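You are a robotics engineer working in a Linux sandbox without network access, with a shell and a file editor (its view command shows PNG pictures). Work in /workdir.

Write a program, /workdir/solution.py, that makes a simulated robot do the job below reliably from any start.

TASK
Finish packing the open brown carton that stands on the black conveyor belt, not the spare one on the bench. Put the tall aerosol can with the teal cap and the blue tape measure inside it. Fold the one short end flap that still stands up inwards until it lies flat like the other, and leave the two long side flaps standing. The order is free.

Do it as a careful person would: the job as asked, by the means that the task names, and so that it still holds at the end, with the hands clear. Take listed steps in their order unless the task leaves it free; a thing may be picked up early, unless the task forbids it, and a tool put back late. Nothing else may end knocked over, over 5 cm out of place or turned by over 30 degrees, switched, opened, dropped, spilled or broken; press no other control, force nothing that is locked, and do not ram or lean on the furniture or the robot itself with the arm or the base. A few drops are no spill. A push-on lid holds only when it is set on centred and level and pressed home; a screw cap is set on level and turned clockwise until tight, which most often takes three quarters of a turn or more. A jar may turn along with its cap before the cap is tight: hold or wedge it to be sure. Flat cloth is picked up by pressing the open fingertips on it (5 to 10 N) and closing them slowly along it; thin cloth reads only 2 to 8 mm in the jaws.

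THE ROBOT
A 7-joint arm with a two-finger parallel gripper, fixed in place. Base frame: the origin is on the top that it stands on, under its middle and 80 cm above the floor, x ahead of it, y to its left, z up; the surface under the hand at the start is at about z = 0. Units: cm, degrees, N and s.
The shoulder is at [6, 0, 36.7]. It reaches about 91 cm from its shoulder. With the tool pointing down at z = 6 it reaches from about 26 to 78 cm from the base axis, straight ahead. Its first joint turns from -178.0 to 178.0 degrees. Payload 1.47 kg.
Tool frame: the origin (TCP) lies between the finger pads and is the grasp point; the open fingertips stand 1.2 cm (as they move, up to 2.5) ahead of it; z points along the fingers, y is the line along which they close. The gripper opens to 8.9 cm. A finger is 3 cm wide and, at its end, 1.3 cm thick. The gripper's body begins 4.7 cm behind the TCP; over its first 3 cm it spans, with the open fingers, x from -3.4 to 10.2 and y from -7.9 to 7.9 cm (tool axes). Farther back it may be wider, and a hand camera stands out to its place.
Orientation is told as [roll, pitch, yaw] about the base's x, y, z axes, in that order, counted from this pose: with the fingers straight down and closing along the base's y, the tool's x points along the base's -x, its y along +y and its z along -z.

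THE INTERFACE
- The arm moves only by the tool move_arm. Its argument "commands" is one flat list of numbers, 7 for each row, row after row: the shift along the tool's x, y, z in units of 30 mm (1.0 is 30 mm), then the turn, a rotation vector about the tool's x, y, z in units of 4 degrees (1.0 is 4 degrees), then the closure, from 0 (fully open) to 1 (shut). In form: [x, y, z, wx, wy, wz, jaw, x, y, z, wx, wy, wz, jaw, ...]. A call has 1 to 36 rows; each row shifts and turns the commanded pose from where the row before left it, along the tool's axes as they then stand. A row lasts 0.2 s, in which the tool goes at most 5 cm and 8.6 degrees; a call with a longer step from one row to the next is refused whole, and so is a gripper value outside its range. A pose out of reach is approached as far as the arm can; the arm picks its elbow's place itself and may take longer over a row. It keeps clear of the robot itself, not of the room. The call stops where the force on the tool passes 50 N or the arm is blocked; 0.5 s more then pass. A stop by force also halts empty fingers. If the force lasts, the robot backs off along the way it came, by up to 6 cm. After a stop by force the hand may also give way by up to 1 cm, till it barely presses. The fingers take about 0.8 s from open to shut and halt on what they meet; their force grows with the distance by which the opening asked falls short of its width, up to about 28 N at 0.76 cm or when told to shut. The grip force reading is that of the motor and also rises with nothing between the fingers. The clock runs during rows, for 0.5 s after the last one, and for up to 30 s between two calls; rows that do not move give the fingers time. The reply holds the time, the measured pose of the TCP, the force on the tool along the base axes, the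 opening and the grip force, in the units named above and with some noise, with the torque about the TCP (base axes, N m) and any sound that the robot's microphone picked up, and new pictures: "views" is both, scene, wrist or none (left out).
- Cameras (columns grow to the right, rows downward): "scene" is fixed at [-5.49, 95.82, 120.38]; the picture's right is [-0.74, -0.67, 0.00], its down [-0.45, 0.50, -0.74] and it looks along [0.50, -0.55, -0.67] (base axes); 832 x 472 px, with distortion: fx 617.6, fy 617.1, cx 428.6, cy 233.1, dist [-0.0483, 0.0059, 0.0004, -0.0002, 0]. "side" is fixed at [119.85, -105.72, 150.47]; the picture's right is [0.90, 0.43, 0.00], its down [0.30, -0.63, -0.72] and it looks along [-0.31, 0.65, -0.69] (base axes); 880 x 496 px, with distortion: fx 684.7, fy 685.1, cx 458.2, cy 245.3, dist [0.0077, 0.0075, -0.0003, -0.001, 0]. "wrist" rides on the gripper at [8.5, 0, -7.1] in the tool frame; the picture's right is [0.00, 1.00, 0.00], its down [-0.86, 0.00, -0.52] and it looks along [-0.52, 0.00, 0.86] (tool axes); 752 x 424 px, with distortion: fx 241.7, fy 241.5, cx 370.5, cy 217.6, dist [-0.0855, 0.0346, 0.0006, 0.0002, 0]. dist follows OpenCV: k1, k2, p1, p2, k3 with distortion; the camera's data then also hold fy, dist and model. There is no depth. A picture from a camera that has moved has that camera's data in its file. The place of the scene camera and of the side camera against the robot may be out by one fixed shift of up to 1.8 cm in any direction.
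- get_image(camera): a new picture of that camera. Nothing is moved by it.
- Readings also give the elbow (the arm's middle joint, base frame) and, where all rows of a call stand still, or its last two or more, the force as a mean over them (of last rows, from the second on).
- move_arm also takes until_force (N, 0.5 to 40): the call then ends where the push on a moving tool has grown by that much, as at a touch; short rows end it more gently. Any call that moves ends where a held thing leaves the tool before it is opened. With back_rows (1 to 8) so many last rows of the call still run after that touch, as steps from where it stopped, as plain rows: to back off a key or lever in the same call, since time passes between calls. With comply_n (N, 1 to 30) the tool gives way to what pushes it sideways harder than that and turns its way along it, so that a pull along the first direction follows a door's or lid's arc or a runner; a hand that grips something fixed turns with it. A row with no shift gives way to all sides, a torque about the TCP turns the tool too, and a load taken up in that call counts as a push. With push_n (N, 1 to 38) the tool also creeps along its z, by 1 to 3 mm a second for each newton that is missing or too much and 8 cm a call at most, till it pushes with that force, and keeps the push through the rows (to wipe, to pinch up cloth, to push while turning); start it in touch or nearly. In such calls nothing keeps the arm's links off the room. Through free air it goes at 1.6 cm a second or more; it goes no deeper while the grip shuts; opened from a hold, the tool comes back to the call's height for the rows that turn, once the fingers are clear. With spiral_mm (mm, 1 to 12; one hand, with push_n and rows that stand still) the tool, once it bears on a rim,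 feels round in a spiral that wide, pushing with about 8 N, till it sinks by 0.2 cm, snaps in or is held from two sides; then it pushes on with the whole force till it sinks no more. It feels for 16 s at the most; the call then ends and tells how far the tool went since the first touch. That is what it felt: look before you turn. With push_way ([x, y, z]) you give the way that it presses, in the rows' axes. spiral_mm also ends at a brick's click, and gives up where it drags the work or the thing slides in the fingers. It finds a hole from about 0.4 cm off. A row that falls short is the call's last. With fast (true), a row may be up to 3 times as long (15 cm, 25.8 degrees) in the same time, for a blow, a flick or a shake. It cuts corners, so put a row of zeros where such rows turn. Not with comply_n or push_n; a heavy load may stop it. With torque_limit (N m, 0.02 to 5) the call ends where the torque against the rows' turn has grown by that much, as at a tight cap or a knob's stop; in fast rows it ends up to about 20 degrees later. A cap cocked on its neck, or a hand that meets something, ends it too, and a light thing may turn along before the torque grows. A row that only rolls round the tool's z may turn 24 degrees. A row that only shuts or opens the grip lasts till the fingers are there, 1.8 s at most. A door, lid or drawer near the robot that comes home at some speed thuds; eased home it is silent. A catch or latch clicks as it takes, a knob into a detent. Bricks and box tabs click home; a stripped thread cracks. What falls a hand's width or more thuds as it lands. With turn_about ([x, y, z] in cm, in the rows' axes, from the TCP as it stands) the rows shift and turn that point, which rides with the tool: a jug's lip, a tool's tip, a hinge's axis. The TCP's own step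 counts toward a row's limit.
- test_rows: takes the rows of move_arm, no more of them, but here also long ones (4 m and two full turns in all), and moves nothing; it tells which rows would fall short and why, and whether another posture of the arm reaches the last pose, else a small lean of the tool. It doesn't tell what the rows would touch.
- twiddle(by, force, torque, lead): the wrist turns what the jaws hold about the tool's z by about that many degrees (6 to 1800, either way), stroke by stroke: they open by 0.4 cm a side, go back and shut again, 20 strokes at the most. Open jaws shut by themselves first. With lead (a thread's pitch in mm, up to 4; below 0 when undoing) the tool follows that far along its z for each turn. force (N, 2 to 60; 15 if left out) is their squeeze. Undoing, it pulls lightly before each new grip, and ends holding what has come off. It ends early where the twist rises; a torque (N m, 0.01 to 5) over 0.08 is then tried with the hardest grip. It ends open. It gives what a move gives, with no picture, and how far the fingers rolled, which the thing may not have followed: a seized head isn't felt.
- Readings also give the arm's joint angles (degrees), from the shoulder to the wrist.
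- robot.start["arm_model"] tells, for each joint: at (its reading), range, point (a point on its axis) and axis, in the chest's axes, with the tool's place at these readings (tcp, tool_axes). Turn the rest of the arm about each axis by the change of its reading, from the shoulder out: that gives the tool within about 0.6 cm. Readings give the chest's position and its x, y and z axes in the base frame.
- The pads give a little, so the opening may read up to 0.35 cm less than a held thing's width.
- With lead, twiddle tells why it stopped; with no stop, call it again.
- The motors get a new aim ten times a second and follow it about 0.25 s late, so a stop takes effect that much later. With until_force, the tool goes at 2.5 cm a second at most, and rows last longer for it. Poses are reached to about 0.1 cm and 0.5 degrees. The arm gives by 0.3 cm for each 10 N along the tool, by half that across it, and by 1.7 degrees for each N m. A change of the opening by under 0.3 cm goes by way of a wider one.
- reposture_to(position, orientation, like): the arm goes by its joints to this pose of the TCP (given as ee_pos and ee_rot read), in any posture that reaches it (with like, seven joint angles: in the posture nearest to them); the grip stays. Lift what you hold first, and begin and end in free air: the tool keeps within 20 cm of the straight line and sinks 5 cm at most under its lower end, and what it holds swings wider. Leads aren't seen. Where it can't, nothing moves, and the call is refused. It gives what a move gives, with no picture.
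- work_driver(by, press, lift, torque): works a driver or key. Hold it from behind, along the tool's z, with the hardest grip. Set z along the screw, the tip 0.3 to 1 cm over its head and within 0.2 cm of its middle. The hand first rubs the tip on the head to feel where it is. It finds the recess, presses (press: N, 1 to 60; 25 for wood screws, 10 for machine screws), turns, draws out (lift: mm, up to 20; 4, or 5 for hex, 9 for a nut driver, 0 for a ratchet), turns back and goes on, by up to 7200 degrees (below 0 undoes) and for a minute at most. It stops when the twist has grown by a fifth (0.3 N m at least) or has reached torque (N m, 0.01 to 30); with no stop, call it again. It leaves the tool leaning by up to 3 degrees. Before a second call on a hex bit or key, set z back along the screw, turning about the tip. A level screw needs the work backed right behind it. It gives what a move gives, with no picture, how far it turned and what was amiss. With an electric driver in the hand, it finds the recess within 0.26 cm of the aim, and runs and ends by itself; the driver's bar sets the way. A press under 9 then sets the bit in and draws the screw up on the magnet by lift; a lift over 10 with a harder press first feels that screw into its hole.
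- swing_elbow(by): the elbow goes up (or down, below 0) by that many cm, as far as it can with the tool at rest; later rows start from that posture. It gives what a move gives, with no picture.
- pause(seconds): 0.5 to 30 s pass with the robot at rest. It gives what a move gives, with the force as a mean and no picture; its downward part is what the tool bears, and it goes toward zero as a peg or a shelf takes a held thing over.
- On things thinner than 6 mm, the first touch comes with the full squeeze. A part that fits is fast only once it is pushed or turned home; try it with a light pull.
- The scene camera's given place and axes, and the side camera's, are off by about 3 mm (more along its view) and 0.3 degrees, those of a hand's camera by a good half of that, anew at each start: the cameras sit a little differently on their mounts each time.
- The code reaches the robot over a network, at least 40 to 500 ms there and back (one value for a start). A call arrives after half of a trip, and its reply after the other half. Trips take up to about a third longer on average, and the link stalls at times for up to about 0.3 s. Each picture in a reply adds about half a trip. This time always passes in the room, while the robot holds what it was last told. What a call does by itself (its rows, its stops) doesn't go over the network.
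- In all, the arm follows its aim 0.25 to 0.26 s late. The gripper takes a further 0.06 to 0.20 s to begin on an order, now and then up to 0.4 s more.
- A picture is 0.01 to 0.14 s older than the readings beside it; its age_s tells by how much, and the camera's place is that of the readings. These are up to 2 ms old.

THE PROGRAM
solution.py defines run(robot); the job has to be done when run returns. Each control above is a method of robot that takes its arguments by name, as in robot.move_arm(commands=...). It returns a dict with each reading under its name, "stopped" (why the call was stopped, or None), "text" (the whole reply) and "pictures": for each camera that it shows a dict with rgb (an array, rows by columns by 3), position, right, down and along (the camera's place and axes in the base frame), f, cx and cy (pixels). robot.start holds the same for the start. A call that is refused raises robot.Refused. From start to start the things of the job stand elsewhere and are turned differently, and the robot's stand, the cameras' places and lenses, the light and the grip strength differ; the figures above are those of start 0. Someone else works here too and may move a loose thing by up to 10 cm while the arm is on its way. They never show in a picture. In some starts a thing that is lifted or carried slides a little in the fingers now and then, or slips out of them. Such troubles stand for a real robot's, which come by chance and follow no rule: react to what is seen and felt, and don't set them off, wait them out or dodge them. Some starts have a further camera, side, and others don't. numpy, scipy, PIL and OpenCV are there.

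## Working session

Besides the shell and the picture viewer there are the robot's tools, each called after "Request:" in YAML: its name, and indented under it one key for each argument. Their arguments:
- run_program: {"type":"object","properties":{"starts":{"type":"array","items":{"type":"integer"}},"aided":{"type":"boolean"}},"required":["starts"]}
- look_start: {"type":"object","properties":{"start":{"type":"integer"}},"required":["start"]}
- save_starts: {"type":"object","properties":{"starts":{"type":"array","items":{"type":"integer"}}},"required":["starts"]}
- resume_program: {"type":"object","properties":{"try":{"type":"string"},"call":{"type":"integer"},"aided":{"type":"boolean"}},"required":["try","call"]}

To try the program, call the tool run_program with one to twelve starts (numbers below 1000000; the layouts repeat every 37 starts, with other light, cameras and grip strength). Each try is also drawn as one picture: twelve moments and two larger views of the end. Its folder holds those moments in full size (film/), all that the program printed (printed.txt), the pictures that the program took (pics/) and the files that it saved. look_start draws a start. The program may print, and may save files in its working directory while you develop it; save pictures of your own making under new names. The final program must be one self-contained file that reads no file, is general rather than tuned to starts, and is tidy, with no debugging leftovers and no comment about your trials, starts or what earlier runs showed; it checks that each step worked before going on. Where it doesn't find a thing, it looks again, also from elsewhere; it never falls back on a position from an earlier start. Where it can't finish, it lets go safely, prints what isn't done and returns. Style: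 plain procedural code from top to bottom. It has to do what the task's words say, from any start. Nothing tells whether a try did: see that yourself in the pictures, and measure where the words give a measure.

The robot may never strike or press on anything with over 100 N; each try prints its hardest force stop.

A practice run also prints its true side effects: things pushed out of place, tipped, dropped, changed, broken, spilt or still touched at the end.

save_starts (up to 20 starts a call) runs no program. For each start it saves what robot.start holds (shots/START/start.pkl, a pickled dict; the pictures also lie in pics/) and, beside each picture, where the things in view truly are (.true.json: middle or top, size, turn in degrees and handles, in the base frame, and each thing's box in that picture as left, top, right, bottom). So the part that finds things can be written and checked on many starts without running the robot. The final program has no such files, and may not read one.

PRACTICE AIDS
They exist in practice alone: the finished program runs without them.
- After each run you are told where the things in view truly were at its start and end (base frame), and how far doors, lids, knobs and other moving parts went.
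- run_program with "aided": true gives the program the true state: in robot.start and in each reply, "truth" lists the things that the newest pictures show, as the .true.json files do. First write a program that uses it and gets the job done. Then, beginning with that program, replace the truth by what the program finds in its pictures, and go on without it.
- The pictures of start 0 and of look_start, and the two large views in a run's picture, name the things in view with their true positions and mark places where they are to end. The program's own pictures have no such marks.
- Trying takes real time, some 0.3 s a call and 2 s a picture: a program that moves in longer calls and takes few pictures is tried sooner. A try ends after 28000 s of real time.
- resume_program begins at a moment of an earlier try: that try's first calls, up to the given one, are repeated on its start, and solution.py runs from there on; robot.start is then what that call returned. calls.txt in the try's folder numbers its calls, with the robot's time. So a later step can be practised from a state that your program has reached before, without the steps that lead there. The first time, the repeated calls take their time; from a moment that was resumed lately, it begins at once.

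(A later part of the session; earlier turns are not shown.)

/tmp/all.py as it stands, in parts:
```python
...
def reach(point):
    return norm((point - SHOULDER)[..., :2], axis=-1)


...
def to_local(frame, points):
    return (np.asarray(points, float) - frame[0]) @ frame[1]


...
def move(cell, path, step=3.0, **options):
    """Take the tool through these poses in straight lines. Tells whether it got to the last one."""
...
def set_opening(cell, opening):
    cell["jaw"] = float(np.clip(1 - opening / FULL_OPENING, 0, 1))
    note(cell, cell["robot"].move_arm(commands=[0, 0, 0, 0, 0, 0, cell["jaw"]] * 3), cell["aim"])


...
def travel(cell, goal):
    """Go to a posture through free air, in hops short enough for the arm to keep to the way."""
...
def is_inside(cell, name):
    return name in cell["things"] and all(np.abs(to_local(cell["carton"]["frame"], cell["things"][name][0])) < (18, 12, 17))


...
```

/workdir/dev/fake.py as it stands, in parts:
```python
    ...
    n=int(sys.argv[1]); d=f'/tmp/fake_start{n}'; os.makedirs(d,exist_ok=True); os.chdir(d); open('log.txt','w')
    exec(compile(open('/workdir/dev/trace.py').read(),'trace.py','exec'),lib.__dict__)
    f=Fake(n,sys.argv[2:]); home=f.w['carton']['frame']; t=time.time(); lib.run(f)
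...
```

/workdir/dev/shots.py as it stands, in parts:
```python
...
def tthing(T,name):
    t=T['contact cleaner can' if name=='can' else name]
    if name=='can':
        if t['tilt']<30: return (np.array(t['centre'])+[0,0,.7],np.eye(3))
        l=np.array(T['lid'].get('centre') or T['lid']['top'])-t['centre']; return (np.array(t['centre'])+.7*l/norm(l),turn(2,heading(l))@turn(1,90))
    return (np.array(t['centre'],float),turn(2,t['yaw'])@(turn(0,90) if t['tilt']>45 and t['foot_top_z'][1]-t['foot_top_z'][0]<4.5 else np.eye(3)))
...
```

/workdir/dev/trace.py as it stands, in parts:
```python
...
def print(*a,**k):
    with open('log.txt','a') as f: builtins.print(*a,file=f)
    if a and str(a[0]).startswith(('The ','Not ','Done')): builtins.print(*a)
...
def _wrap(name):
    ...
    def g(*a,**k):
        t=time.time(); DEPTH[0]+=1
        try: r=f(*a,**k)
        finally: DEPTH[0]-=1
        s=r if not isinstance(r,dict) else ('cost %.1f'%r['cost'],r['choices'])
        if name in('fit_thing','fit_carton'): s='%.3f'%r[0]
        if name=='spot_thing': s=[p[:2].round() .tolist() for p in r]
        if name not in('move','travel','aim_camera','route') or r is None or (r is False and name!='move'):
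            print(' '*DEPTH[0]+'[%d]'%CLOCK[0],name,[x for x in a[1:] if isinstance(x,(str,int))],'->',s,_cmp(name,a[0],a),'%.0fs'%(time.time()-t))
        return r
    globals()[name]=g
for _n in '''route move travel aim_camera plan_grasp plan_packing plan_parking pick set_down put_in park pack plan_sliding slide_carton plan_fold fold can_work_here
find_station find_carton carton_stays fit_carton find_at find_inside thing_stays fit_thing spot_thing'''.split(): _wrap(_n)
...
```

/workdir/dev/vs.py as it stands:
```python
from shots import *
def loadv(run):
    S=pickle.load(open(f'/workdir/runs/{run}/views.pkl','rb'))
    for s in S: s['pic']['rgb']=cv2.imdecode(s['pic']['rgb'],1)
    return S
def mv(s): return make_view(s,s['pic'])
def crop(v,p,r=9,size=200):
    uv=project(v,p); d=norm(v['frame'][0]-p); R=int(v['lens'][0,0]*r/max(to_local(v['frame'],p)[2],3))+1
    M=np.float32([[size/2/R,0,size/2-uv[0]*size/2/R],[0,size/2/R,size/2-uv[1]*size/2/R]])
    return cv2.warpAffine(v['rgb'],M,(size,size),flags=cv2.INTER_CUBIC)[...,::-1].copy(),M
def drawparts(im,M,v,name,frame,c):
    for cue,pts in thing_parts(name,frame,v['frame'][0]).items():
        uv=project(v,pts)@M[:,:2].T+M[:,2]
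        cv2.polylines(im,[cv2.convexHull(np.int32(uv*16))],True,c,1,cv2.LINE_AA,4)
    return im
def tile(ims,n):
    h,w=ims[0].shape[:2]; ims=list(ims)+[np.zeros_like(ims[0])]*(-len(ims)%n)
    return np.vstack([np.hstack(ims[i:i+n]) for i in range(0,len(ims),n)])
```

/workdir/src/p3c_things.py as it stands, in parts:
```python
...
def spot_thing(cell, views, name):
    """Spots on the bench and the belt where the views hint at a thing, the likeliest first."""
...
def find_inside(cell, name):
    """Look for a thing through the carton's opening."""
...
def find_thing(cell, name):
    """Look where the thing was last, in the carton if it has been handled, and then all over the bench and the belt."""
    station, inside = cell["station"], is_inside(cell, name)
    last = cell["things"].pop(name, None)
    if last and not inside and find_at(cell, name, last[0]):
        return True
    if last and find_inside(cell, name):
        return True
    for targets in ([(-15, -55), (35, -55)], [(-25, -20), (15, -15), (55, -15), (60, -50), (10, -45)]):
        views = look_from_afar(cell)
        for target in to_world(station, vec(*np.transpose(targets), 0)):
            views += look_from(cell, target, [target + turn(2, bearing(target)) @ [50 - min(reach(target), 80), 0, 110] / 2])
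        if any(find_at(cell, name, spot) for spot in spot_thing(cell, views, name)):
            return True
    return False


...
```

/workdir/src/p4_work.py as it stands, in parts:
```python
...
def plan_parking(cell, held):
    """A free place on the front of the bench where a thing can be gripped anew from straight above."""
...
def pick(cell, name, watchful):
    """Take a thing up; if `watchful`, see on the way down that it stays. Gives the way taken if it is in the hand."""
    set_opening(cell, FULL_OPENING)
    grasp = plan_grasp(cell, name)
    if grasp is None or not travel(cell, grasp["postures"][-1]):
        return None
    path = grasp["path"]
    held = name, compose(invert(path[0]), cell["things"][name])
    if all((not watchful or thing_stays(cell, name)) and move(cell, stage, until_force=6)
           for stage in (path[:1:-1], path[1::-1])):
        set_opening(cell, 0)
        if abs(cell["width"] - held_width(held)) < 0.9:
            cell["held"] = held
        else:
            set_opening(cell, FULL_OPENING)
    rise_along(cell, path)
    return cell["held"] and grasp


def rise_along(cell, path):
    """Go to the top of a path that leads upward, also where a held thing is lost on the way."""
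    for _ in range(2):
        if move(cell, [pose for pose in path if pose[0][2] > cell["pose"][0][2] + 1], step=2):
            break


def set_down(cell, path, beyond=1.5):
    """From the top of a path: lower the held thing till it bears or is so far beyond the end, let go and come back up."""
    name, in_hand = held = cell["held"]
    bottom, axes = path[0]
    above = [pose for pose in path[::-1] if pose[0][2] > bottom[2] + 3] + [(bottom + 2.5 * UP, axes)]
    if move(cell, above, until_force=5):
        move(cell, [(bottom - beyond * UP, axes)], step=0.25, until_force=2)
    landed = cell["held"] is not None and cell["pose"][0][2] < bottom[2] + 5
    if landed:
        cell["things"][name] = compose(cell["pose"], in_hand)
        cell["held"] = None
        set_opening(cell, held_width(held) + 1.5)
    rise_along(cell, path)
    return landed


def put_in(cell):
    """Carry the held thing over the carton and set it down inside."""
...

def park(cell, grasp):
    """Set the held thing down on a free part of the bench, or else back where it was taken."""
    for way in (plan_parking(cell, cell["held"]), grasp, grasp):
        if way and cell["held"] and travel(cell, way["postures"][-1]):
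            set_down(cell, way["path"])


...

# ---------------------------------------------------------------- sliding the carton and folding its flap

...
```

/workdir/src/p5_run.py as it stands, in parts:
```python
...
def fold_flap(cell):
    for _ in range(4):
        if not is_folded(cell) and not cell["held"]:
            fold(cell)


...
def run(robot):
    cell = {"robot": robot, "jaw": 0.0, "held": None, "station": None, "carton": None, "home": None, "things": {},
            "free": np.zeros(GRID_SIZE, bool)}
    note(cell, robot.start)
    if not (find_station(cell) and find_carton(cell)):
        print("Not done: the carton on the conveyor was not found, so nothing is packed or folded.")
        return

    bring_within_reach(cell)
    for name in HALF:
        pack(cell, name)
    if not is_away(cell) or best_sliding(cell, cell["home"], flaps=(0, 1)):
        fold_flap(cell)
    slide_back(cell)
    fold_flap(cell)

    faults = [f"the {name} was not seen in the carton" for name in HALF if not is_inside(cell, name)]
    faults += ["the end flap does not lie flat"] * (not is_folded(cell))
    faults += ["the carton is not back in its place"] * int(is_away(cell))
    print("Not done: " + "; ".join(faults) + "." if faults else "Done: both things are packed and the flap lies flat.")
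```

```bash
cd /workdir; python - <<'EOF'
p='src/p4_work.py'; s=open(p).read()
a=s.index('def park('); b=s.index('# ---------------------------------------------------------------- sliding')
s=s[:a]+'''def put_down(cell, way):
    if way and travel(cell, way["postures"][-1]):
        set_down(cell, way["path"])


def let_go(cell, grasp):
    """Empty the hand safely: on a free part of the bench, else where the thing was taken, else straight below."""
    put_down(cell, plan_parking(cell, cell["held"]))
    if cell["held"]:
        put_down(cell, grasp)
    if cell["held"]:
        top = position, axes = cell["aim"]
        move(cell, [(position * [1, 1, 0], axes)], until_force=3)
        cell["held"] = None
        set_opening(cell, FULL_OPENING)
        move(cell, [top])


def pack(cell, name):
    """Get a thing into the carton, starting anew where it is missed or lost. Tells whether it was seen inside."""
    for _ in range(10):
        before = cell["things"].get(name)
        set_opening(cell, FULL_OPENING)
        if not (find_thing(cell, name) or find_thing(cell, name)):
            return False
        if is_inside(cell, name):
            return True
        middle = cell["things"][name][0]
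        grasp = pick(cell, name, watchful=before is None or norm(before[0] - middle) > 0.6)
        if grasp and reach(middle) > 68 and cell["pose"][1][2, 2] > -np.cos(np.radians(10)):
            put_down(cell, plan_parking(cell, cell["held"]))
        if cell["held"]:
            put_in(cell)
        if cell["held"]:
            let_go(cell, grasp)
    return find_inside(cell, name)


'''+s[b:]
s=s.replace('''    rise_along(cell, path)
    return landed
''','''    rise_along(cell, path)
''').replace('''    landed = cell["held"] is not None and cell["pose"][0][2] < bottom[2] + 5
    if landed:
''','''    if cell["held"] and cell["pose"][0][2] < bottom[2] + 5:
''')
open(p,'w').write(s)
p='src/p3c_things.py'; s=open(p).read()
s=s.replace('''    station, inside = cell["station"], is_inside(cell, name)
    last = cell["things"].pop(name, None)
    if last and not inside and find_at''','''    station, last = cell["station"], cell["things"].get(name)
    if last and not is_inside(cell, name) and find_at''')
open(p,'w').write(s)
p='src/p5_run.py'; s=open(p).read()
s=s.replace(' and not cell["held"]:',':')
s=s.replace('''    for name in HALF:
        pack(cell, name)
''','''    faults = [f"the {name} was not seen in the carton" for name in HALF if not pack(cell, name)]
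''').replace('''    faults = [f"the {name} was not seen in the carton" for name in HALF if not is_inside(cell, name)]
''','')
open(p,'w').write(s)
p='dev/trace.py'; s=open(p).read()
s=s.replace('put_in park pack','put_in put_down let_go pack').replace("s='%.3f'%r[0]","s='%.3f'%(-9 if r[0] is None else r[0])")
s=s.replace("        if name=='spot_thing':","        if name=='pick': s=bool(r)\n        if name=='spot_thing':")
open(p,'w').write(s)
EOF
cat src/p5_run.py | tail -22; cd dev; export OMP_NUM_THREADS=1 OPENBLAS_NUM_THREADS=1; cat > t7.py <<'EOF'
from vs import *
import sys
for r in sys.argv[1:]:
    S=loadv(r); i=0
    while i<len(S):
        if S[i]['tag']!='find_thing': i+=1; continue
        j=i
        while j<len(S) and S[j]['tag']=='find_thing': j+=1
        V=[mv(s) for s in S[i:j]]
        for N in HALF:
            sp=spot_thing(S[i],V,N); t=tthing(S[j-1]['T'],N)[0]
            print(r,i,j-i,N,[(to_local(S[i]['station'],p)[:2].round().tolist(),round(norm((p-t)[:2]))) for p in sp])
        i=j
EOF
python t7.py 012_start3 012_start0 012_start30 012_start33
```

```text
        if is_away(cell):
            slide_carton(cell, cell["home"])


def run(robot):
    cell = {"robot": robot, "jaw": 0.0, "held": None, "station": None, "carton": None, "home": None, "things": {},
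            "free": np.zeros(GRID_SIZE, bool)}
    note(cell, robot.start)
    if not (find_station(cell) and find_carton(cell)):
        print("Not done: the carton on the conveyor was not found, so nothing is packed or folded.")
        return

    bring_within_reach(cell)
    faults = [f"the {name} was not seen in the carton" for name in HALF if not pack(cell, name)]
    if not is_away(cell) or best_sliding(cell, cell["home"], flaps=(0, 1)):
        fold_flap(cell)
    slide_back(cell)
    fold_flap(cell)

    faults += ["the end flap does not lie flat"] * (not is_folded(cell))
    faults += ["the carton is not back in its place"] * int(is_away(cell))
    print("Not done: " + "; ".join(faults) + "." if faults else "Done: both things are packed and the flap lies flat.")
012_start3 11 4 tape measure [([10.0, -61.0], 2), ([-15.0, 18.0], 84), ([-3.0, -42.0], 24), ([-45.0, 15.0], 95)]
012_start3 11 4 can [([37.0, -62.0], 1), ([54.0, -64.0], 17), ([21.0, -61.0], 16)]
012_start3 67 4 tape measure [([10.0, -61.0], 2), ([-15.0, 18.0], 84), ([-34.0, -27.0], 56), ([-43.0, 15.0], 94)]
012_start3 67 4 can [([37.0, -62.0], 1), ([55.0, -64.0], 18), ([21.0, -61.0], 16)]
012_start0 15 4 tape measure [([26.0, -55.0], 3), ([-7.0, -15.0], 54), ([-7.0, -35.0], 41), ([9.0, -19.0], 42)]
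012_start0 15 4 can [([40.0, -65.0], 2)]
012_start0 58 4 tape measure [([-7.0, -13.0], 56), ([30.0, -55.0], 1), ([-8.0, -35.0], 42), ([20.0, -8.0], 48)]
012_start0 58 4 can [([40.0, -65.0], 2)]
012_start30 15 4 tape measure [([8.0, -59.0], 2), ([-3.0, -39.0], 25), ([56.0, -23.0], 59)]
012_start30 15 4 can [([41.0, -61.0], 1)]
012_start30 67 4 tape measure [([8.0, -59.0], 2), ([-8.0, -33.0], 32)]
012_start30 67 4 can [([42.0, -62.0], 1)]
012_start33 15 4 tape measure [([-7.0, -66.0], 1), ([-9.0, -17.0], 49), ([-21.0, 23.0], 90), ([-7.0, -40.0], 26)]
012_start33 15 4 can [([34.0, -62.0], 0), ([19.0, -74.0], 19)]
012_start33 28 4 tape measure [([-7.0, -66.0], 1), ([-26.0, 23.0], 91), ([-6.0, -18.0], 48), ([-7.0, -39.0], 27)]
012_start33 28 4 can [([34.0, -62.0], 0), ([19.0, -74.0], 19)]
```

```bash
cd /workdir; python - <<'EOF'
p='src/p4_work.py'; s=open(p).read()
s=s.replace('''    for _ in range(10):
        before = cell["things"].get(name)
''','''    missed_at = None
    for _ in range(10):
''').replace('''        grasp = pick(cell, name, watchful=before is None or norm(before[0] - middle) > 0.6)
''','''        grasp = pick(cell, name, watchful=missed_at is None or norm(missed_at - middle) > 0.6)
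        missed_at = None if grasp else middle
''')
open(p,'w').write(s)
EOF
cd dev; export OMP_NUM_THREADS=1 OPENBLAS_NUM_THREADS=1; (timeout 550 python fake.py 3 'move tap' 'drop can' > /tmp/f3.txt 2>&1 &  timeout 550 python fake.py 30 'drop tap' > /tmp/f30.txt 2>&1; wait); tail -5 /tmp/f3.txt /tmp/f30.txt; grep -v "fit_\|plan_sl" /tmp/fake_start3/log.txt | cut -c1-130 | sed 's/  */ /g' | tail -40
```

```text
 [65] plan_grasp ['tape measure'] -> ('cost 0.2', array([0.2, 0. , 0. ])) 1s
 [68] thing_stays ['tape measure'] -> True at [ 46.9 -41.2 2.8] up [0. 0. 1.] 1s
 [71] thing_stays ['tape measure'] -> False at [ 46.9 -41.2 2.8] up [0. 0. 1.] 1s
 [74] pick ['tape measure'] -> False 3s
 [97] find_at ['tape measure'] -> True at [ 52.6 -35.5 2.8] up [0. 0. 1.] 7s
 [100] plan_grasp ['tape measure'] -> ('cost -0.3', array([ 0.3, -0. , 0. ])) 1s
 [102] thing_stays ['tape measure'] -> True at [ 52.6 -35.5 2.8] up [0. 0. 1.] 0s
 [105] thing_stays ['tape measure'] -> True at [ 52.6 -35.5 2.8] up [0. 0. 1.] 1s
 [110] pick ['tape measure'] -> True 2s
 [110] plan_packing [] -> ('cost -4.6', array([ 4.1, 3.2, 0. , 134.4, 4.6, -87.9, 1.3])) 2s
 [114] carton_stays [] -> True at [53.5 -5.9] -23 [-2.4 -1.4 4.1] 2s
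 ! t 118 force at [35.75, 32.42, 3.81] aim [35.8 32.4 2.4] F [0, 0, 0] w 3.1024307410335905 []
 [120] set_down [] -> None 0s
 [120] put_in [] -> None 4s
 [125] find_inside ['tape measure'] -> True at [35.7 32.7 4.2] up [0. 0. 1.] 3s
[125] pack ['tape measure'] -> True 25s
 [142] spot_thing ['can'] -> [[66.0, -21.0]] 0s
 [153] find_at ['can'] -> True at [ 65.4 -20.9 8.2] up [0. 0. 1.] 6s
 [156] plan_grasp ['can'] -> ('cost 1.8', array([ 0.7, -0. , 0. ])) 1s
 [159] thing_stays ['can'] -> True at [ 65.4 -20.9 8.2] up [0. 0. 1.] 1s
 [162] thing_stays ['can'] -> True at [ 65.4 -20.9 8.2] up [0. 0. 1.] 1s
The can slipped out of the fingers.
 ! t 167 the held thing left at [65.4, -20.9, 25.1] aim [ 65.4 -20.9 33.1] F [0, 0, 0] w 0 []
 [168] pick ['can'] -> False 3s
 [178] find_at ['can'] -> True at [ 65.4 -20.9 2.7] up [-1. 0. 0.] 6s
 [181] plan_grasp ['can'] -> ('cost 1.8', array([15.3, -0. , 0. ])) 1s
 [184] thing_stays ['can'] -> True at [ 65.4 -20.9 2.7] up [-1. 0. 0.] 1s
 [187] thing_stays ['can'] -> True at [ 65.4 -20.9 2.7] up [-1. 0. 0.] 2s
 [192] pick ['can'] -> True 5s
 [192] plan_packing [] -> ('cost 3.2', array([ -2.5, 0.8, 3.4, -61.5, -24.2, -46.7, 3.3])) 3s
 [197] carton_stays [] -> True at [53.5 -5.9] -23 [-2.4 -1.4 4.1] 1s
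 [203] set_down [0] -> None 0s
 [203] put_in [] -> None 4s
 [209] find_inside ['can'] -> True at [30.4 27.7 4.1] up [-1. 0. 0.] 2s
[209] pack ['can'] -> True 28s
 [209] plan_fold [] -> ('cost -2.0', array([ -0. , 9.8, 145.9, 0.1, 40.7, 0. ])) 3s
 [216] carton_stays [] -> True at [53.5 -5.9] -23 [-2.4 -1.4 4.1] 1s
 [233] find_carton [] -> True at [53.2 -6. ] -23 [-3.2 -0.6 89.3] 5s
[233] fold [] -> None 9s
Done: both things are packed and the flap lies flat.tail: option used in invalid context -- 5
```

Request:
run_program:
  starts: [37,38,47,57,39,41,71,70,40,67,60,62]
  aided: true

```text
start 37: the program ran to its end; ended at 1118 s after 560 calls; force stops 0; side effects: lube/cap was pushed out of place; lube/cap came off; lube/cap was dropped, not set down; picture: runs/013_start37/film.png
truly, at the start (base frame, cm): contact cleaner can middle [85.4, -20.8, 8.1], turned -102.0 degrees; tape measure middle [73.2, -10.1, 3.3], turned 178.0 degrees; trailing flap of the open carton middle [72.6, 28.8, 31.5], turned to 3.0 degrees (shut 90.0, open 0.0); leading flap of the spare carton middle [19.2, 52.0, 30.9], turned to 6.0 degrees (shut 90.0, open 0.0)
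truly, at the end (base frame, cm): contact cleaner can middle [89.1, 50.2, 4.7], turned -40.0 degrees; open carton top [80.1, 45.0, 1.4], turned 61.0 degrees; tape measure middle [71.4, -7.3, 1.6], turned 149.0 degrees; trailing flap of the open carton middle [74.2, 34.4, 25.8], turned to 89.5 degrees (shut 90.0, open 0.0); back flap of the open carton middle [69.6, 50.8, 32.0], turned to -1.4 degrees (shut 90.0, open 0.0); front flap of the open carton middle [90.6, 39.1, 32.0], turned to -2.2 degrees (shut 90.0, open 0.0); leading flap of the open carton middle [85.9, 55.5, 25.8], turned to 89.3 degrees (shut 90.0, open 0.0)
truly, parts that move: trailing flap of the open carton turns from 90 (shut) to 0 (open) degrees: 3 at the start, 2 to 94.6 on the way, 89.5 at the end; leading flap of the spare carton turns from 90 (shut) to 0 (open) degrees: 6 at the start, 6 to 6 on the way, 6 at the end; back flap of the open carton turns from 90 (shut) to 0 (open) degrees: -3 at the start, -5 to -1.4 on the way, -1.4 at the end; front flap of the open carton turns from 90 (shut) to 0 (open) degrees: -2 at the start, -2.3 to -2 on the way, -2.2 at the end; start button slides from 0 (shut) to 5 (open) mm: -0 at the start, -0 to -0 on the way, -0 at the end; stop button slides from 0 (shut) to 5 (open) mm: -0 at the start, -0 to -0 on the way, -0 at the end; main switch turns from 0 (shut) to 90 (open) degrees: 90 at the start, 90 to 90 on the way, 90 at the end; reset button slides from 0 (shut) to 5 (open) mm: -0 at the start, -0 to -0 on the way, -0 at the end
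The tape measure slipped out of the fingers.
Not done: the tape measure was not seen in the carton; the can was not seen in the carton.

start 38: the program ran to its end; ended at 1483 s after 909 calls; force stops 1, the hardest at 50 N; side effects: none; picture: runs/013_start38/film.png
truly, at the start (base frame, cm): contact cleaner can middle [48.6, -45.8, 7.5], turned -129.0 degrees; tape measure middle [40.1, -52.8, 2.7], turned -99.0 degrees; trailing flap of the open carton middle [17.0, 26.0, 30.9], turned to 3.0 degrees (shut 90.0, open 0.0); front flap of the open carton middle [36.8, 18.3, 31.4], turned to -2.0 degrees (shut 90.0, open 0.0); light bulb box middle [30.0, -20.2, 5.3], turned 49.0 degrees
truly, at the end (base frame, cm): contact cleaner can middle [29.5, 32.0, 8.9], turned -121.0 degrees; tape measure middle [35.5, 28.4, 4.1], turned 159.0 degrees; trailing flap of the open carton middle [22.3, 27.2, 25.1], turned to 90.1 degrees (shut 90.0, open 0.0); front flap of the open carton middle [36.8, 18.3, 31.4], turned to -2.0 degrees (shut 90.0, open 0.0); back flap of the open carton middle [31.3, 41.8, 31.4], turned to -3.0 degrees (shut 90.0, open 0.0); arm tip roller middle [50.3, 50.3, 49.5], turned to -0.0 degrees (shut 0.0, open 360.0); leading flap of the open carton middle [45.8, 32.7, 25.2], turned to 89.4 degrees (shut 90.0, open 0.0)
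truly, parts that move: trailing flap of the open carton turns from 90 (shut) to 0 (open) degrees: 3 at the start, 3 to 93.5 on the way, 90.1 at the end; front flap of the open carton turns from 90 (shut) to 0 (open) degrees: -2 at the start, -2 to -2 on the way, -2 at the end; leading flap of the open carton turns from 90 (shut) to 0 (open) degrees: 89.9 at the start, 89.4 to 89.9 on the way, 89.4 at the end; air valve turns from 0 (shut) to 90 (open) degrees: 90 at the start, 90 to 90 on the way, 90 at the end; stop button slides from 0 (shut) to 5 (open) mm: -0 at the start, -0 to -0 on the way, -0 at the end; main switch turns from 0 (shut) to 90 (open) degrees: 90 at the start, 90 to 90 on the way, 90 at the end; start button slides from 0 (shut) to 5 (open) mm: -0 at the start, -0 to -0 on the way, -0 at the end; reset button slides from 0 (shut) to 5 (open) mm: -0 at the start, -0 to -0 on the way, -0 at the end
Not done: the tape measure was not seen in the carton.

start 47: the program ran to its end; ended at 882 s after 436 calls; force stops 0; side effects: none; picture: runs/013_start47/film.png
truly, at the start (base frame, cm): contact cleaner can middle [39.2, -62.2, 8.1], turned -178.0 degrees; open carton top [83.4, -22.6, 1.4], turned -31.0 degrees; tape measure middle [32.6, -43.6, 3.3], turned 6.0 degrees; trailing flap of the open carton middle [68.4, -13.6, 31.5], turned to 3.0 degrees (shut 90.0, open 0.0)
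truly, at the end (base frame, cm): contact cleaner can middle [80.3, -15.2, 9.5], turned 109.0 degrees; open carton top [83.2, -22.4, 1.4], turned -32.0 degrees; tape measure middle [80.3, -25.5, 4.7], turned -78.0 degrees; trailing flap of the open carton middle [73.0, -16.1, 25.8], turned to 89.5 degrees (shut 90.0, open 0.0); front flap of the open carton middle [76.9, -32.6, 32.0], turned to -2.0 degrees (shut 90.0, open 0.0); back flap of the open carton middle [89.3, -12.6, 32.0], turned to 2.5 degrees (shut 90.0, open 0.0); leading flap of the open carton middle [93.5, -28.7, 25.8], turned to 89.3 degrees (shut 90.0, open 0.0); lid middle [80.3, -15.2, 16.7], turned 109.0 degrees
truly, parts that move: trailing flap of the open carton turns from 90 (shut) to 0 (open) degrees: 3 at the start, 2.9 to 93.8 on the way, 89.5 at the end; front flap of the open carton turns from 90 (shut) to 0 (open) degrees: -2 at the start, -2 to -2 on the way, -2 at the end; start button slides from 0 (shut) to 5 (open) mm: -0 at the start, -0 to -0 on the way, -0 at the end; stop button slides from 0 (shut) to 5 (open) mm: -0 at the start, -0 to -0 on the way, -0 at the end; main switch turns from 0 (shut) to 90 (open) degrees: 90 at the start, 90 to 90 on the way, 90 at the end; reset button slides from 0 (shut) to 5 (open) mm: -0 at the start, -0 to -0 on the way, -0 at the end; air valve turns from 0 (shut) to 90 (open) degrees: 90 at the start, 90 to 90 on the way, 90 at the end; jog button slides from 0 (shut) to 5 (open) mm: -0 at the start, -0 to -0 on the way, -0 at the end
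Not done: the tape measure was not seen in the carton.

start 57: the program ran to its end; ended at 480 s after 261 calls; force stops 0; side effects: none; picture: runs/013_start57/film.png
truly, at the start (base frame, cm): contact cleaner can middle [88.9, -11.7, 8.1], turned 8.0 degrees; tape measure middle [53.4, -9.6, 3.3], turned -137.0 degrees; trailing flap of the open carton middle [57.8, 45.4, 31.5], turned to 3.0 degrees (shut 90.0, open 0.0); leading flap of the spare carton middle [19.2, 62.0, 30.9], turned to 6.0 degrees (shut 90.0, open 0.0); front flap of the spare carton middle [2.0, 49.6, 31.3], turned to -6.0 degrees (shut 90.0, open 0.0); back flap of the spare carton middle [2.0, 74.6, 31.3], turned to -8.0 degrees (shut 90.0, open 0.0); trailing flap of the spare carton middle [-16.1, 62.0, 30.9], turned to -3.0 degrees (shut 90.0, open 0.0)
truly, at the end (base frame, cm): contact cleaner can middle [65.7, 49.4, 9.5], turned 158.0 degrees; trailing flap of the open carton middle [61.6, 49.2, 25.8], turned to 89.7 degrees (shut 90.0, open 0.0); back flap of the open carton middle [61.6, 66.1, 32.0], turned to -0.1 degrees (shut 90.0, open 0.0); front flap of the open carton middle [78.6, 49.3, 32.0], turned to -2.0 degrees (shut 90.0, open 0.0); lid middle [65.7, 49.4, 16.7], turned 158.0 degrees; leading flap of the open carton middle [78.5, 66.3, 25.8], turned to 89.5 degrees (shut 90.0, open 0.0)
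truly, parts that move: trailing flap of the open carton turns from 90 (shut) to 0 (open) degrees: 3 at the start, 3 to 95.2 on the way, 89.7 at the end; leading flap of the spare carton turns from 90 (shut) to 0 (open) degrees: 6 at the start, 6 to 6 on the way, 6 at the end; front flap of the spare carton turns from 90 (shut) to 0 (open) degrees: -6 at the start, -6 to -6 on the way, -6 at the end; back flap of the spare carton turns from 90 (shut) to 0 (open) degrees: -8 at the start, -8 to -8 on the way, -8 at the end; trailing flap of the spare carton turns from 90 (shut) to 0 (open) degrees: -3 at the start, -3 to -3 on the way, -3 at the end; back flap of the open carton turns from 90 (shut) to 0 (open) degrees: -3 at the start, -3.6 to -0.1 on the way, -0.1 at the end; front flap of the open carton turns from 90 (shut) to 0 (open) degrees: -2 at the start, -2 to -2 on the way, -2 at the end; start button slides from 0 (shut) to 5 (open) mm: -0 at the start, -0 to -0 on the way, -0 at the end
Done: both things are packed and the flap lies flat.

start 39: the program ran to its end; ended at 900 s after 499 calls; force stops 0; side effects: carton was pushed out of place; picture: runs/013_start39/film.png
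truly, at the start (base frame, cm): contact cleaner can middle [78.3, -20.4, 8.1], turned 176.0 degrees; tape measure middle [41.5, -10.7, 3.3], turned 154.0 degrees; trailing flap of the open carton middle [87.7, 31.8, 31.5], turned to 3.0 degrees (shut 90.0, open 0.0); back flap of the open carton middle [66.4, 31.4, 32.0], turned to -3.0 degrees (shut 90.0, open 0.0)
truly, at the end (base frame, cm): contact cleaner can middle [61.1, 47.7, 9.5], turned 89.0 degrees; open carton top [56.0, 44.1, 1.4], turned 160.0 degrees; trailing flap of the open carton middle [67.3, 39.9, 25.8], turned to 89.5 degrees (shut 90.0, open 0.0); back flap of the open carton middle [51.8, 32.8, 32.0], turned to -2.9 degrees (shut 90.0, open 0.0); front flap of the open carton middle [60.2, 55.4, 32.0], turned to -2.0 degrees (shut 90.0, open 0.0); leading flap of the open carton middle [44.7, 48.3, 25.8], turned to 89.3 degrees (shut 90.0, open 0.0); lid middle [61.1, 47.7, 16.7], turned 89.0 degrees
truly, parts that move: trailing flap of the open carton turns from 90 (shut) to 0 (open) degrees: 3 at the start, 3 to 92.7 on the way, 89.5 at the end; back flap of the open carton turns from 90 (shut) to 0 (open) degrees: -3 at the start, -4.5 to -1.5 on the way, -2.9 at the end; start button slides from 0 (shut) to 5 (open) mm: -0 at the start, -0 to -0 on the way, -0 at the end; stop button slides from 0 (shut) to 5 (open) mm: -0 at the start, -0 to -0 on the way, -0 at the end; main switch turns from 0 (shut) to 90 (open) degrees: 90 at the start, 90 to 90 on the way, 90 at the end; reset button slides from 0 (shut) to 5 (open) mm: -0 at the start, -0 to -0 on the way, -0 at the end; air valve turns from 0 (shut) to 90 (open) degrees: 90 at the start, 90 to 90 on the way, 90 at the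 end; jog button slides from 0 (shut) to 5 (open) mm: -0 at the start, -0 to -0 on the way, -0 at the end
The tape measure slipped out of the fingers.
Not done: the tape measure was not seen in the carton; the carton is not back in its place.

start 41: the program ran to its end; ended at 694 s after 319 calls; force stops 0; side effects: carton was pushed out of place; picture: runs/013_start41/film.png
truly, at the start (base frame, cm): contact cleaner can middle [72.4, -20.1, 7.5], turned -32.0 degrees; tape measure middle [35.7, -50.0, 2.7], turned 161.0 degrees; trailing flap of the open carton middle [47.8, 53.5, 30.9], turned to 3.0 degrees (shut 90.0, open 0.0); front flap of the open carton middle [28.2, 45.3, 31.4], turned to -2.0 degrees (shut 90.0, open 0.0); arm tip roller middle [50.3, 50.3, 49.5], turned to -0.0 degrees (shut 0.0, open 360.0); leading flap of the open carton middle [31.7, 28.7, 25.2], turned to 89.9 degrees (shut 90.0, open 0.0); back flap of the open carton middle [48.5, 32.2, 31.4], turned to -3.0 degrees (shut 90.0, open 0.0)
truly, at the end (base frame, cm): contact cleaner can middle [32.0, 43.9, 8.9], turned 4.0 degrees; trailing flap of the open carton middle [37.9, 48.1, 25.2], turned to 89.5 degrees (shut 90.0, open 0.0); arm tip roller middle [50.3, 50.3, 49.5], turned to -0.0 degrees (shut 0.0, open 360.0); folding arm middle [62.7, 62.7, 58.6], turned to -0.0 degrees (shut 0.0, open 70.0); front flap of the open carton middle [21.8, 43.6, 31.4], turned to 1.7 degrees (shut 90.0, open 0.0); back flap of the open carton middle [42.2, 31.5, 31.4], turned to -3.0 degrees (shut 90.0, open 0.0); leading flap of the open carton middle [25.7, 27.3, 25.2], turned to 89.3 degrees (shut 90.0, open 0.0); lid middle [32.0, 43.9, 16.1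], turned 4.0 degrees
truly, parts that move: trailing flap of the open carton turns from 90 (shut) to 0 (open) degrees: 3 at the start, 3 to 93.8 on the way, 89.5 at the end; front flap of the open carton turns from 90 (shut) to 0 (open) degrees: -2 at the start, -2 to 1.8 on the way, 1.7 at the end; arm tip roller turns from 0 (shut) to 360 (open) degrees: -0 at the start, -0 to -0 on the way, -0 at the end; leading flap of the open carton turns from 90 (shut) to 0 (open) degrees: 89.9 at the start, 89.3 to 89.9 on the way, 89.3 at the end; back flap of the open carton turns from 90 (shut) to 0 (open) degrees: -3 at the start, -3 to -3 on the way, -3 at the end; folding arm turns from 0 (shut) to 70 (open) degrees: -0 at the start, -0 to -0 on the way, -0 at the end; air valve turns from 0 (shut) to 90 (open) degrees: 90 at the start, 90 to 90 on the way, 90 at the end; main switch turns from 0 (shut) to 90 (open) degrees: 90 at the start, 90 to 90 on the way, 90 at the end
Not done: the carton is not back in its place.

start 71: the program ran to its end; ended at 538 s after 320 calls; force stops 0; side effects: lube/cap was pushed out of place; lube/cap came off; lube was dropped, not set down; lube/cap was dropped, not set down; picture: runs/013_start71/film.png
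truly, at the start (base frame, cm): contact cleaner can middle [57.8, 20.8, 7.5], turned -71.0 degrees; tape measure middle [64.3, 11.2, 2.7], turned 10.0 degrees; trailing flap of the open carton middle [18.0, 51.5, 30.9], turned to 3.0 degrees (shut 90.0, open 0.0); lid middle [57.8, 20.8, 14.7], turned -71.0 degrees
truly, at the end (base frame, cm): tape measure middle [1.1, 54.0, 4.1], turned -57.0 degrees; trailing flap of the open carton middle [12.7, 52.0, 25.1], turned to 90.1 degrees (shut 90.0, open 0.0); arm tip roller middle [0.0, 71.1, 49.5], turned to -0.0 degrees (shut 0.0, open 360.0); back flap of the open carton middle [0.5, 40.0, 31.4], turned to -3.3 degrees (shut 90.0, open 0.0); front flap of the open carton middle [0.9, 65.9, 31.0], turned to -19.4 degrees (shut 90.0, open 0.0); folding arm middle [0.0, 88.6, 58.6], turned to -0.0 degrees (shut 0.0, open 70.0); leading flap of the open carton middle [-11.4, 52.3, 25.2], turned to 89.4 degrees (shut 90.0, open 0.0)
truly, parts that move: trailing flap of the open carton turns from 90 (shut) to 0 (open) degrees: 3 at the start, 3 to 94.6 on the way, 90.1 at the end; start button slides from 0 (shut) to 5 (open) mm: -0 at the start, -0 to -0 on the way, -0 at the end; main switch turns from 0 (shut) to 90 (open) degrees: 90 at the start, 90 to 90 on the way, 90 at the end; stop button slides from 0 (shut) to 5 (open) mm: -0 at the start, -0 to -0 on the way, -0 at the end; back flap of the open carton turns from 90 (shut) to 0 (open) degrees: -3 at the start, -3.3 to -3 on the way, -3.3 at the end; reset button slides from 0 (shut) to 5 (open) mm: -0 at the start, -0 to -0 on the way, -0 at the end; air valve turns from 0 (shut) to 90 (open) degrees: 90 at the start, 90 to 90 on the way, 90 at the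 end; jog button slides from 0 (shut) to 5 (open) mm: -0 at the start, -0 to -0 on the way, -0 at the end
Not done: the can was not seen in the carton.

start 70: the program ran to its end; ended at 1120 s after 482 calls; force stops 0; side effects: carton was pushed out of place; lube/cap was dropped, not set down; picture: runs/013_start70/film.png
truly, at the start (base frame, cm): contact cleaner can middle [66.8, -19.9, 7.5], turned 88.0 degrees; tape measure middle [41.5, -50.8, 2.7], turned 68.0 degrees; trailing flap of the open carton middle [56.7, 51.5, 30.9], turned to 3.0 degrees (shut 90.0, open 0.0); leading flap of the open carton middle [35.8, 30.5, 25.2], turned to 89.9 degrees (shut 90.0, open 0.0); back flap of the open carton middle [52.9, 30.6, 31.4], turned to -3.0 degrees (shut 90.0, open 0.0); front flap of the open carton middle [35.8, 47.6, 31.4], turned to -2.0 degrees (shut 90.0, open 0.0); arm tip roller middle [50.3, 50.3, 49.5], turned to -0.0 degrees (shut 0.0, open 360.0)
truly, at the end (base frame, cm): contact cleaner can middle [41.4, 23.7, 4.1], turned -85.0 degrees; tape measure middle [35.7, 35.3, 4.1], turned -142.0 degrees; trailing flap of the open carton middle [57.4, 39.4, 28.2], turned to -58.5 degrees (shut 90.0, open 0.0); arm tip roller middle [50.3, 50.3, 49.5], turned to -0.0 degrees (shut 0.0, open 360.0); folding arm middle [62.7, 62.7, 58.6], turned to -0.0 degrees (shut 0.0, open 70.0); front flap of the open carton middle [31.5, 35.7, 31.3], turned to -10.3 degrees (shut 90.0, open 0.0); back flap of the open carton middle [49.7, 12.2, 28.4], turned to -60.6 degrees (shut 90.0, open 0.0); leading flap of the open carton middle [29.8, 18.1, 25.2], turned to 89.3 degrees (shut 90.0, open 0.0)
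truly, parts that move: trailing flap of the open carton turns from 90 (shut) to 0 (open) degrees: 3 at the start, -58.5 to 3 on the way, -58.5 at the end; leading flap of the open carton turns from 90 (shut) to 0 (open) degrees: 89.9 at the start, 89.3 to 90 on the way, 89.3 at the end; back flap of the open carton turns from 90 (shut) to 0 (open) degrees: -3 at the start, -60.6 to 1.3 on the way, -60.6 at the end; front flap of the open carton turns from 90 (shut) to 0 (open) degrees: -2 at the start, -10.9 to 0.6 on the way, -10.3 at the end; arm tip roller turns from 0 (shut) to 360 (open) degrees: -0 at the start, -0 to -0 on the way, -0 at the end; main switch turns from 0 (shut) to 90 (open) degrees: 90 at the start, 90 to 90 on the way, 90 at the end; start button slides from 0 (shut) to 5 (open) mm: -0 at the start, -0 to -0 on the way, -0 at the end; air valve turns from 0 (shut) to 90 (open) degrees: 90 at the start, 90 to 90 on the way, 90 at the end
Not done: the end flap does not lie flat; the carton is not back in its place.

start 40: the program ran to its end; ended at 429 s after 190 calls; force stops 0; side effects: none; picture: runs/013_start40/film.png
truly, at the start (base frame, cm): contact cleaner can middle [65.4, -20.9, 7.5], turned 158.0 degrees; open carton top [38.4, 30.2, 0.8], turned 22.0 degrees; tape measure middle [46.9, -41.2, 2.7], turned -60.0 degrees; trailing flap of the open carton middle [22.2, 23.6, 30.9], turned to 3.0 degrees (shut 90.0, open 0.0)
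truly, at the end (base frame, cm): contact cleaner can middle [32.8, 26.1, 8.9], turned -127.0 degrees; open carton top [38.5, 30.2, 0.8], turned 22.0 degrees; tape measure middle [32.2, 32.7, 4.1], turned 176.0 degrees; trailing flap of the open carton middle [27.4, 25.7, 25.1], turned to 90.1 degrees (shut 90.0, open 0.0); arm tip roller middle [46.7, 46.7, 49.5], turned to -0.0 degrees (shut 0.0, open 360.0); front flap of the open carton middle [43.0, 19.1, 31.4], turned to -2.0 degrees (shut 90.0, open 0.0); back flap of the open carton middle [34.0, 41.5, 31.4], turned to -3.0 degrees (shut 90.0, open 0.0); leading flap of the open carton middle [49.7, 34.8, 25.2], turned to 89.2 degrees (shut 90.0, open 0.0); lid middle [32.8, 26.1, 16.1], turned -127.0 degrees
truly, parts that move: trailing flap of the open carton turns from 90 (shut) to 0 (open) degrees: 3 at the start, 3 to 93.6 on the way, 90.1 at the end; front flap of the open carton turns from 90 (shut) to 0 (open) degrees: -2 at the start, -2 to -2 on the way, -2 at the end; start button slides from 0 (shut) to 5 (open) mm: -0 at the start, -0 to -0 on the way, -0 at the end; main switch turns from 0 (shut) to 90 (open) degrees: 90 at the start, 90 to 90 on the way, 90 at the end; leading flap of the open carton turns from 90 (shut) to 0 (open) degrees: 89.9 at the start, 89.2 to 94 on the way, 89.2 at the end; stop button slides from 0 (shut) to 5 (open) mm: -0 at the start, -0 to -0 on the way, -0 at the end; air valve turns from 0 (shut) to 90 (open) degrees: 90 at the start, 90 to 90 on the way, 90 at the end; reset button slides from 0 (shut) to 5 (open) mm: -0 at the start, -0 to -0 on the way, -0 at the end
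Done: both things are packed and the flap lies flat.

start 67: the program ran to its end; ended at 1173 s after 668 calls; force stops 0; side effects: carton was pushed out of place; picture: runs/013_start67/film.png
truly, at the start (base frame, cm): contact cleaner can middle [85.5, -16.3, 8.1], turned -158.0 degrees; tape measure middle [54.4, -13.7, 3.3], turned -164.0 degrees; trailing flap of the open carton middle [70.1, 43.1, 31.5], turned to 3.0 degrees (shut 90.0, open 0.0); leading flap of the spare carton middle [19.2, 52.0, 30.9], turned to 6.0 degrees (shut 90.0, open 0.0); front flap of the spare carton middle [2.0, 39.6, 31.3], turned to -6.0 degrees (shut 90.0, open 0.0)
truly, at the end (base frame, cm): contact cleaner can middle [63.5, 46.5, 9.5], turned 155.0 degrees; open carton top [69.8, 41.5, 1.4], turned -12.0 degrees; tape measure middle [67.7, 36.3, 4.7], turned 59.0 degrees; trailing flap of the open carton middle [58.0, 43.9, 25.7], turned to 90.1 degrees (shut 90.0, open 0.0); front flap of the open carton middle [67.3, 29.1, 31.9], turned to -7.9 degrees (shut 90.0, open 0.0); back flap of the open carton middle [72.3, 53.3, 32.0], turned to -2.8 degrees (shut 90.0, open 0.0); leading flap of the spare carton middle [19.1, 51.8, 30.9], turned to 6.0 degrees (shut 90.0, open 0.0); lid middle [63.5, 46.5, 16.7], turned 155.0 degrees
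truly, parts that move: trailing flap of the open carton turns from 90 (shut) to 0 (open) degrees: 3 at the start, -45.9 to 93.8 on the way, 90.1 at the end; leading flap of the spare carton turns from 90 (shut) to 0 (open) degrees: 6 at the start, 6 to 6 on the way, 6 at the end; front flap of the spare carton turns from 90 (shut) to 0 (open) degrees: -6 at the start, -6 to -6 on the way, -6 at the end; front flap of the open carton turns from 90 (shut) to 0 (open) degrees: -2 at the start, -7.9 to -1.4 on the way, -7.9 at the end; leading flap of the open carton turns from 90 (shut) to 0 (open) degrees: 89.9 at the start, 89.3 to 89.9 on the way, 89.3 at the end; start button slides from 0 (shut) to 5 (open) mm: -0 at the start, -0 to -0 on the way, -0 at the end; stop button slides from 0 (shut) to 5 (open) mm: -0 at the start, -0 to -0 on the way, -0 at the end; main switch turns from 0 (shut) to 90 (open) degrees: 90 at the start, 90 to 90 on the way, 90 at the end
Not done: the tape measure was not seen in the carton; the carton is not back in its place.

start 60: the program ran to its end; ended at 830 s after 551 calls; force stops 0; side effects: none; picture: runs/013_start60/film.png
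truly, at the start (base frame, cm): contact cleaner can middle [81.1, -20.2, 8.1], turned 173.0 degrees; tape measure middle [61.1, -14.6, 3.3], turned -51.0 degrees; trailing flap of the open carton middle [61.9, 55.7, 31.5], turned to 3.0 degrees (shut 90.0, open 0.0); leading flap of the spare carton middle [19.2, 52.0, 30.9], turned to 6.0 degrees (shut 90.0, open 0.0); front flap of the spare carton middle [2.0, 39.6, 31.3], turned to -6.0 degrees (shut 90.0, open 0.0)
truly, at the end (base frame, cm): contact cleaner can middle [125.1, -21.1, 3.3], turned 167.0 degrees; open carton top [76.0, 45.6, 1.4], turned -37.0 degrees; tape measure middle [77.6, 46.7, 4.7], turned 115.0 degrees; trailing flap of the open carton middle [66.4, 52.9, 25.8], turned to 89.5 degrees (shut 90.0, open 0.0); front flap of the open carton middle [68.4, 35.7, 31.9], turned to -6.3 degrees (shut 90.0, open 0.0); back flap of the open carton middle [83.4, 55.2, 32.0], turned to -3.3 degrees (shut 90.0, open 0.0); leading flap of the open carton middle [85.6, 38.2, 25.8], turned to 89.3 degrees (shut 90.0, open 0.0)
truly, parts that move: trailing flap of the open carton turns from 90 (shut) to 0 (open) degrees: 3 at the start, 3 to 93.8 on the way, 89.5 at the end; leading flap of the spare carton turns from 90 (shut) to 0 (open) degrees: 6 at the start, 6 to 6 on the way, 6 at the end; front flap of the spare carton turns from 90 (shut) to 0 (open) degrees: -6 at the start, -6 to -6 on the way, -6 at the end; front flap of the open carton turns from 90 (shut) to 0 (open) degrees: -2 at the start, -6.7 to -2 on the way, -6.3 at the end; leading flap of the open carton turns from 90 (shut) to 0 (open) degrees: 89.9 at the start, 89.3 to 89.9 on the way, 89.3 at the end; start button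 slides from 0 (shut) to 5 (open) mm: -0 at the start, -0 to -0 on the way, -0 at the end; stop button slides from 0 (shut) to 5 (open) mm: -0 at the start, -0 to -0 on the way, -0 at the end; main switch turns from 0 (shut) to 90 (open) degrees: 90 at the start, 90 to 90 on the way, 90 at the end
The can slipped out of the fingers.
Not done: the tape measure was not seen in the carton; the can was not seen in the carton.

start 62: the program ran to its end; ended at 701 s after 314 calls; force stops 0; side effects: carton was pushed out of place; picture: runs/013_start62/film.png
truly, at the start (base frame, cm): contact cleaner can middle [62.9, -28.4, 7.5], turned -6.0 degrees; tape measure middle [34.8, -50.4, 2.7], turned -114.0 degrees; trailing flap of the open carton middle [33.7, 62.2, 30.9], turned to 3.0 degrees (shut 90.0, open 0.0); front flap of the open carton middle [32.0, 41.0, 31.4], turned to -2.0 degrees (shut 90.0, open 0.0); arm tip roller middle [50.3, 50.3, 49.5], turned to -0.0 degrees (shut 0.0, open 360.0); leading flap of the open carton middle [48.4, 36.5, 25.2], turned to 89.9 degrees (shut 90.0, open 0.0); back flap of the open carton middle [53.0, 53.0, 31.4], turned to -3.0 degrees (shut 90.0, open 0.0); folding arm middle [62.7, 62.7, 58.6], turned to -0.0 degrees (shut 0.0, open 70.0)
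truly, at the end (base frame, cm): trailing flap of the open carton middle [28.2, 44.8, 25.2], turned to 89.5 degrees (shut 90.0, open 0.0); arm tip roller middle [50.3, 50.3, 49.5], turned to -0.0 degrees (shut 0.0, open 360.0); front flap of the open carton middle [24.8, 28.9, 31.3], turned to 8.8 degrees (shut 90.0, open 0.0); back flap of the open carton middle [44.7, 40.6, 31.4], turned to -3.0 degrees (shut 90.0, open 0.0); folding arm middle [62.7, 62.7, 58.6], turned to -0.0 degrees (shut 0.0, open 70.0); leading flap of the open carton middle [40.4, 24.0, 25.2], turned to 89.3 degrees (shut 90.0, open 0.0); lid middle [33.2, 41.9, 16.1], turned -162.0 degrees
truly, parts that move: trailing flap of the open carton turns from 90 (shut) to 0 (open) degrees: 3 at the start, 3 to 94.1 on the way, 89.5 at the end; front flap of the open carton turns from 90 (shut) to 0 (open) degrees: -2 at the start, -2 to 8.8 on the way, 8.8 at the end; arm tip roller turns from 0 (shut) to 360 (open) degrees: -0 at the start, -0 to -0 on the way, -0 at the end; leading flap of the open carton turns from 90 (shut) to 0 (open) degrees: 89.9 at the start, 89.3 to 89.9 on the way, 89.3 at the end; back flap of the open carton turns from 90 (shut) to 0 (open) degrees: -3 at the start, -3 to -3 on the way, -3 at the end; folding arm turns from 0 (shut) to 70 (open) degrees: -0 at the start, -0 to -0 on the way, -0 at the end; start button slides from 0 (shut) to 5 (open) mm: -0 at the start, -0 to -0 on the way, -0 at the end; stop button slides from 0 (shut) to 5 (open) mm: -0 at the start, -0 to -0 on the way, -0 at the end
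Not done: the carton is not back in its place.
```

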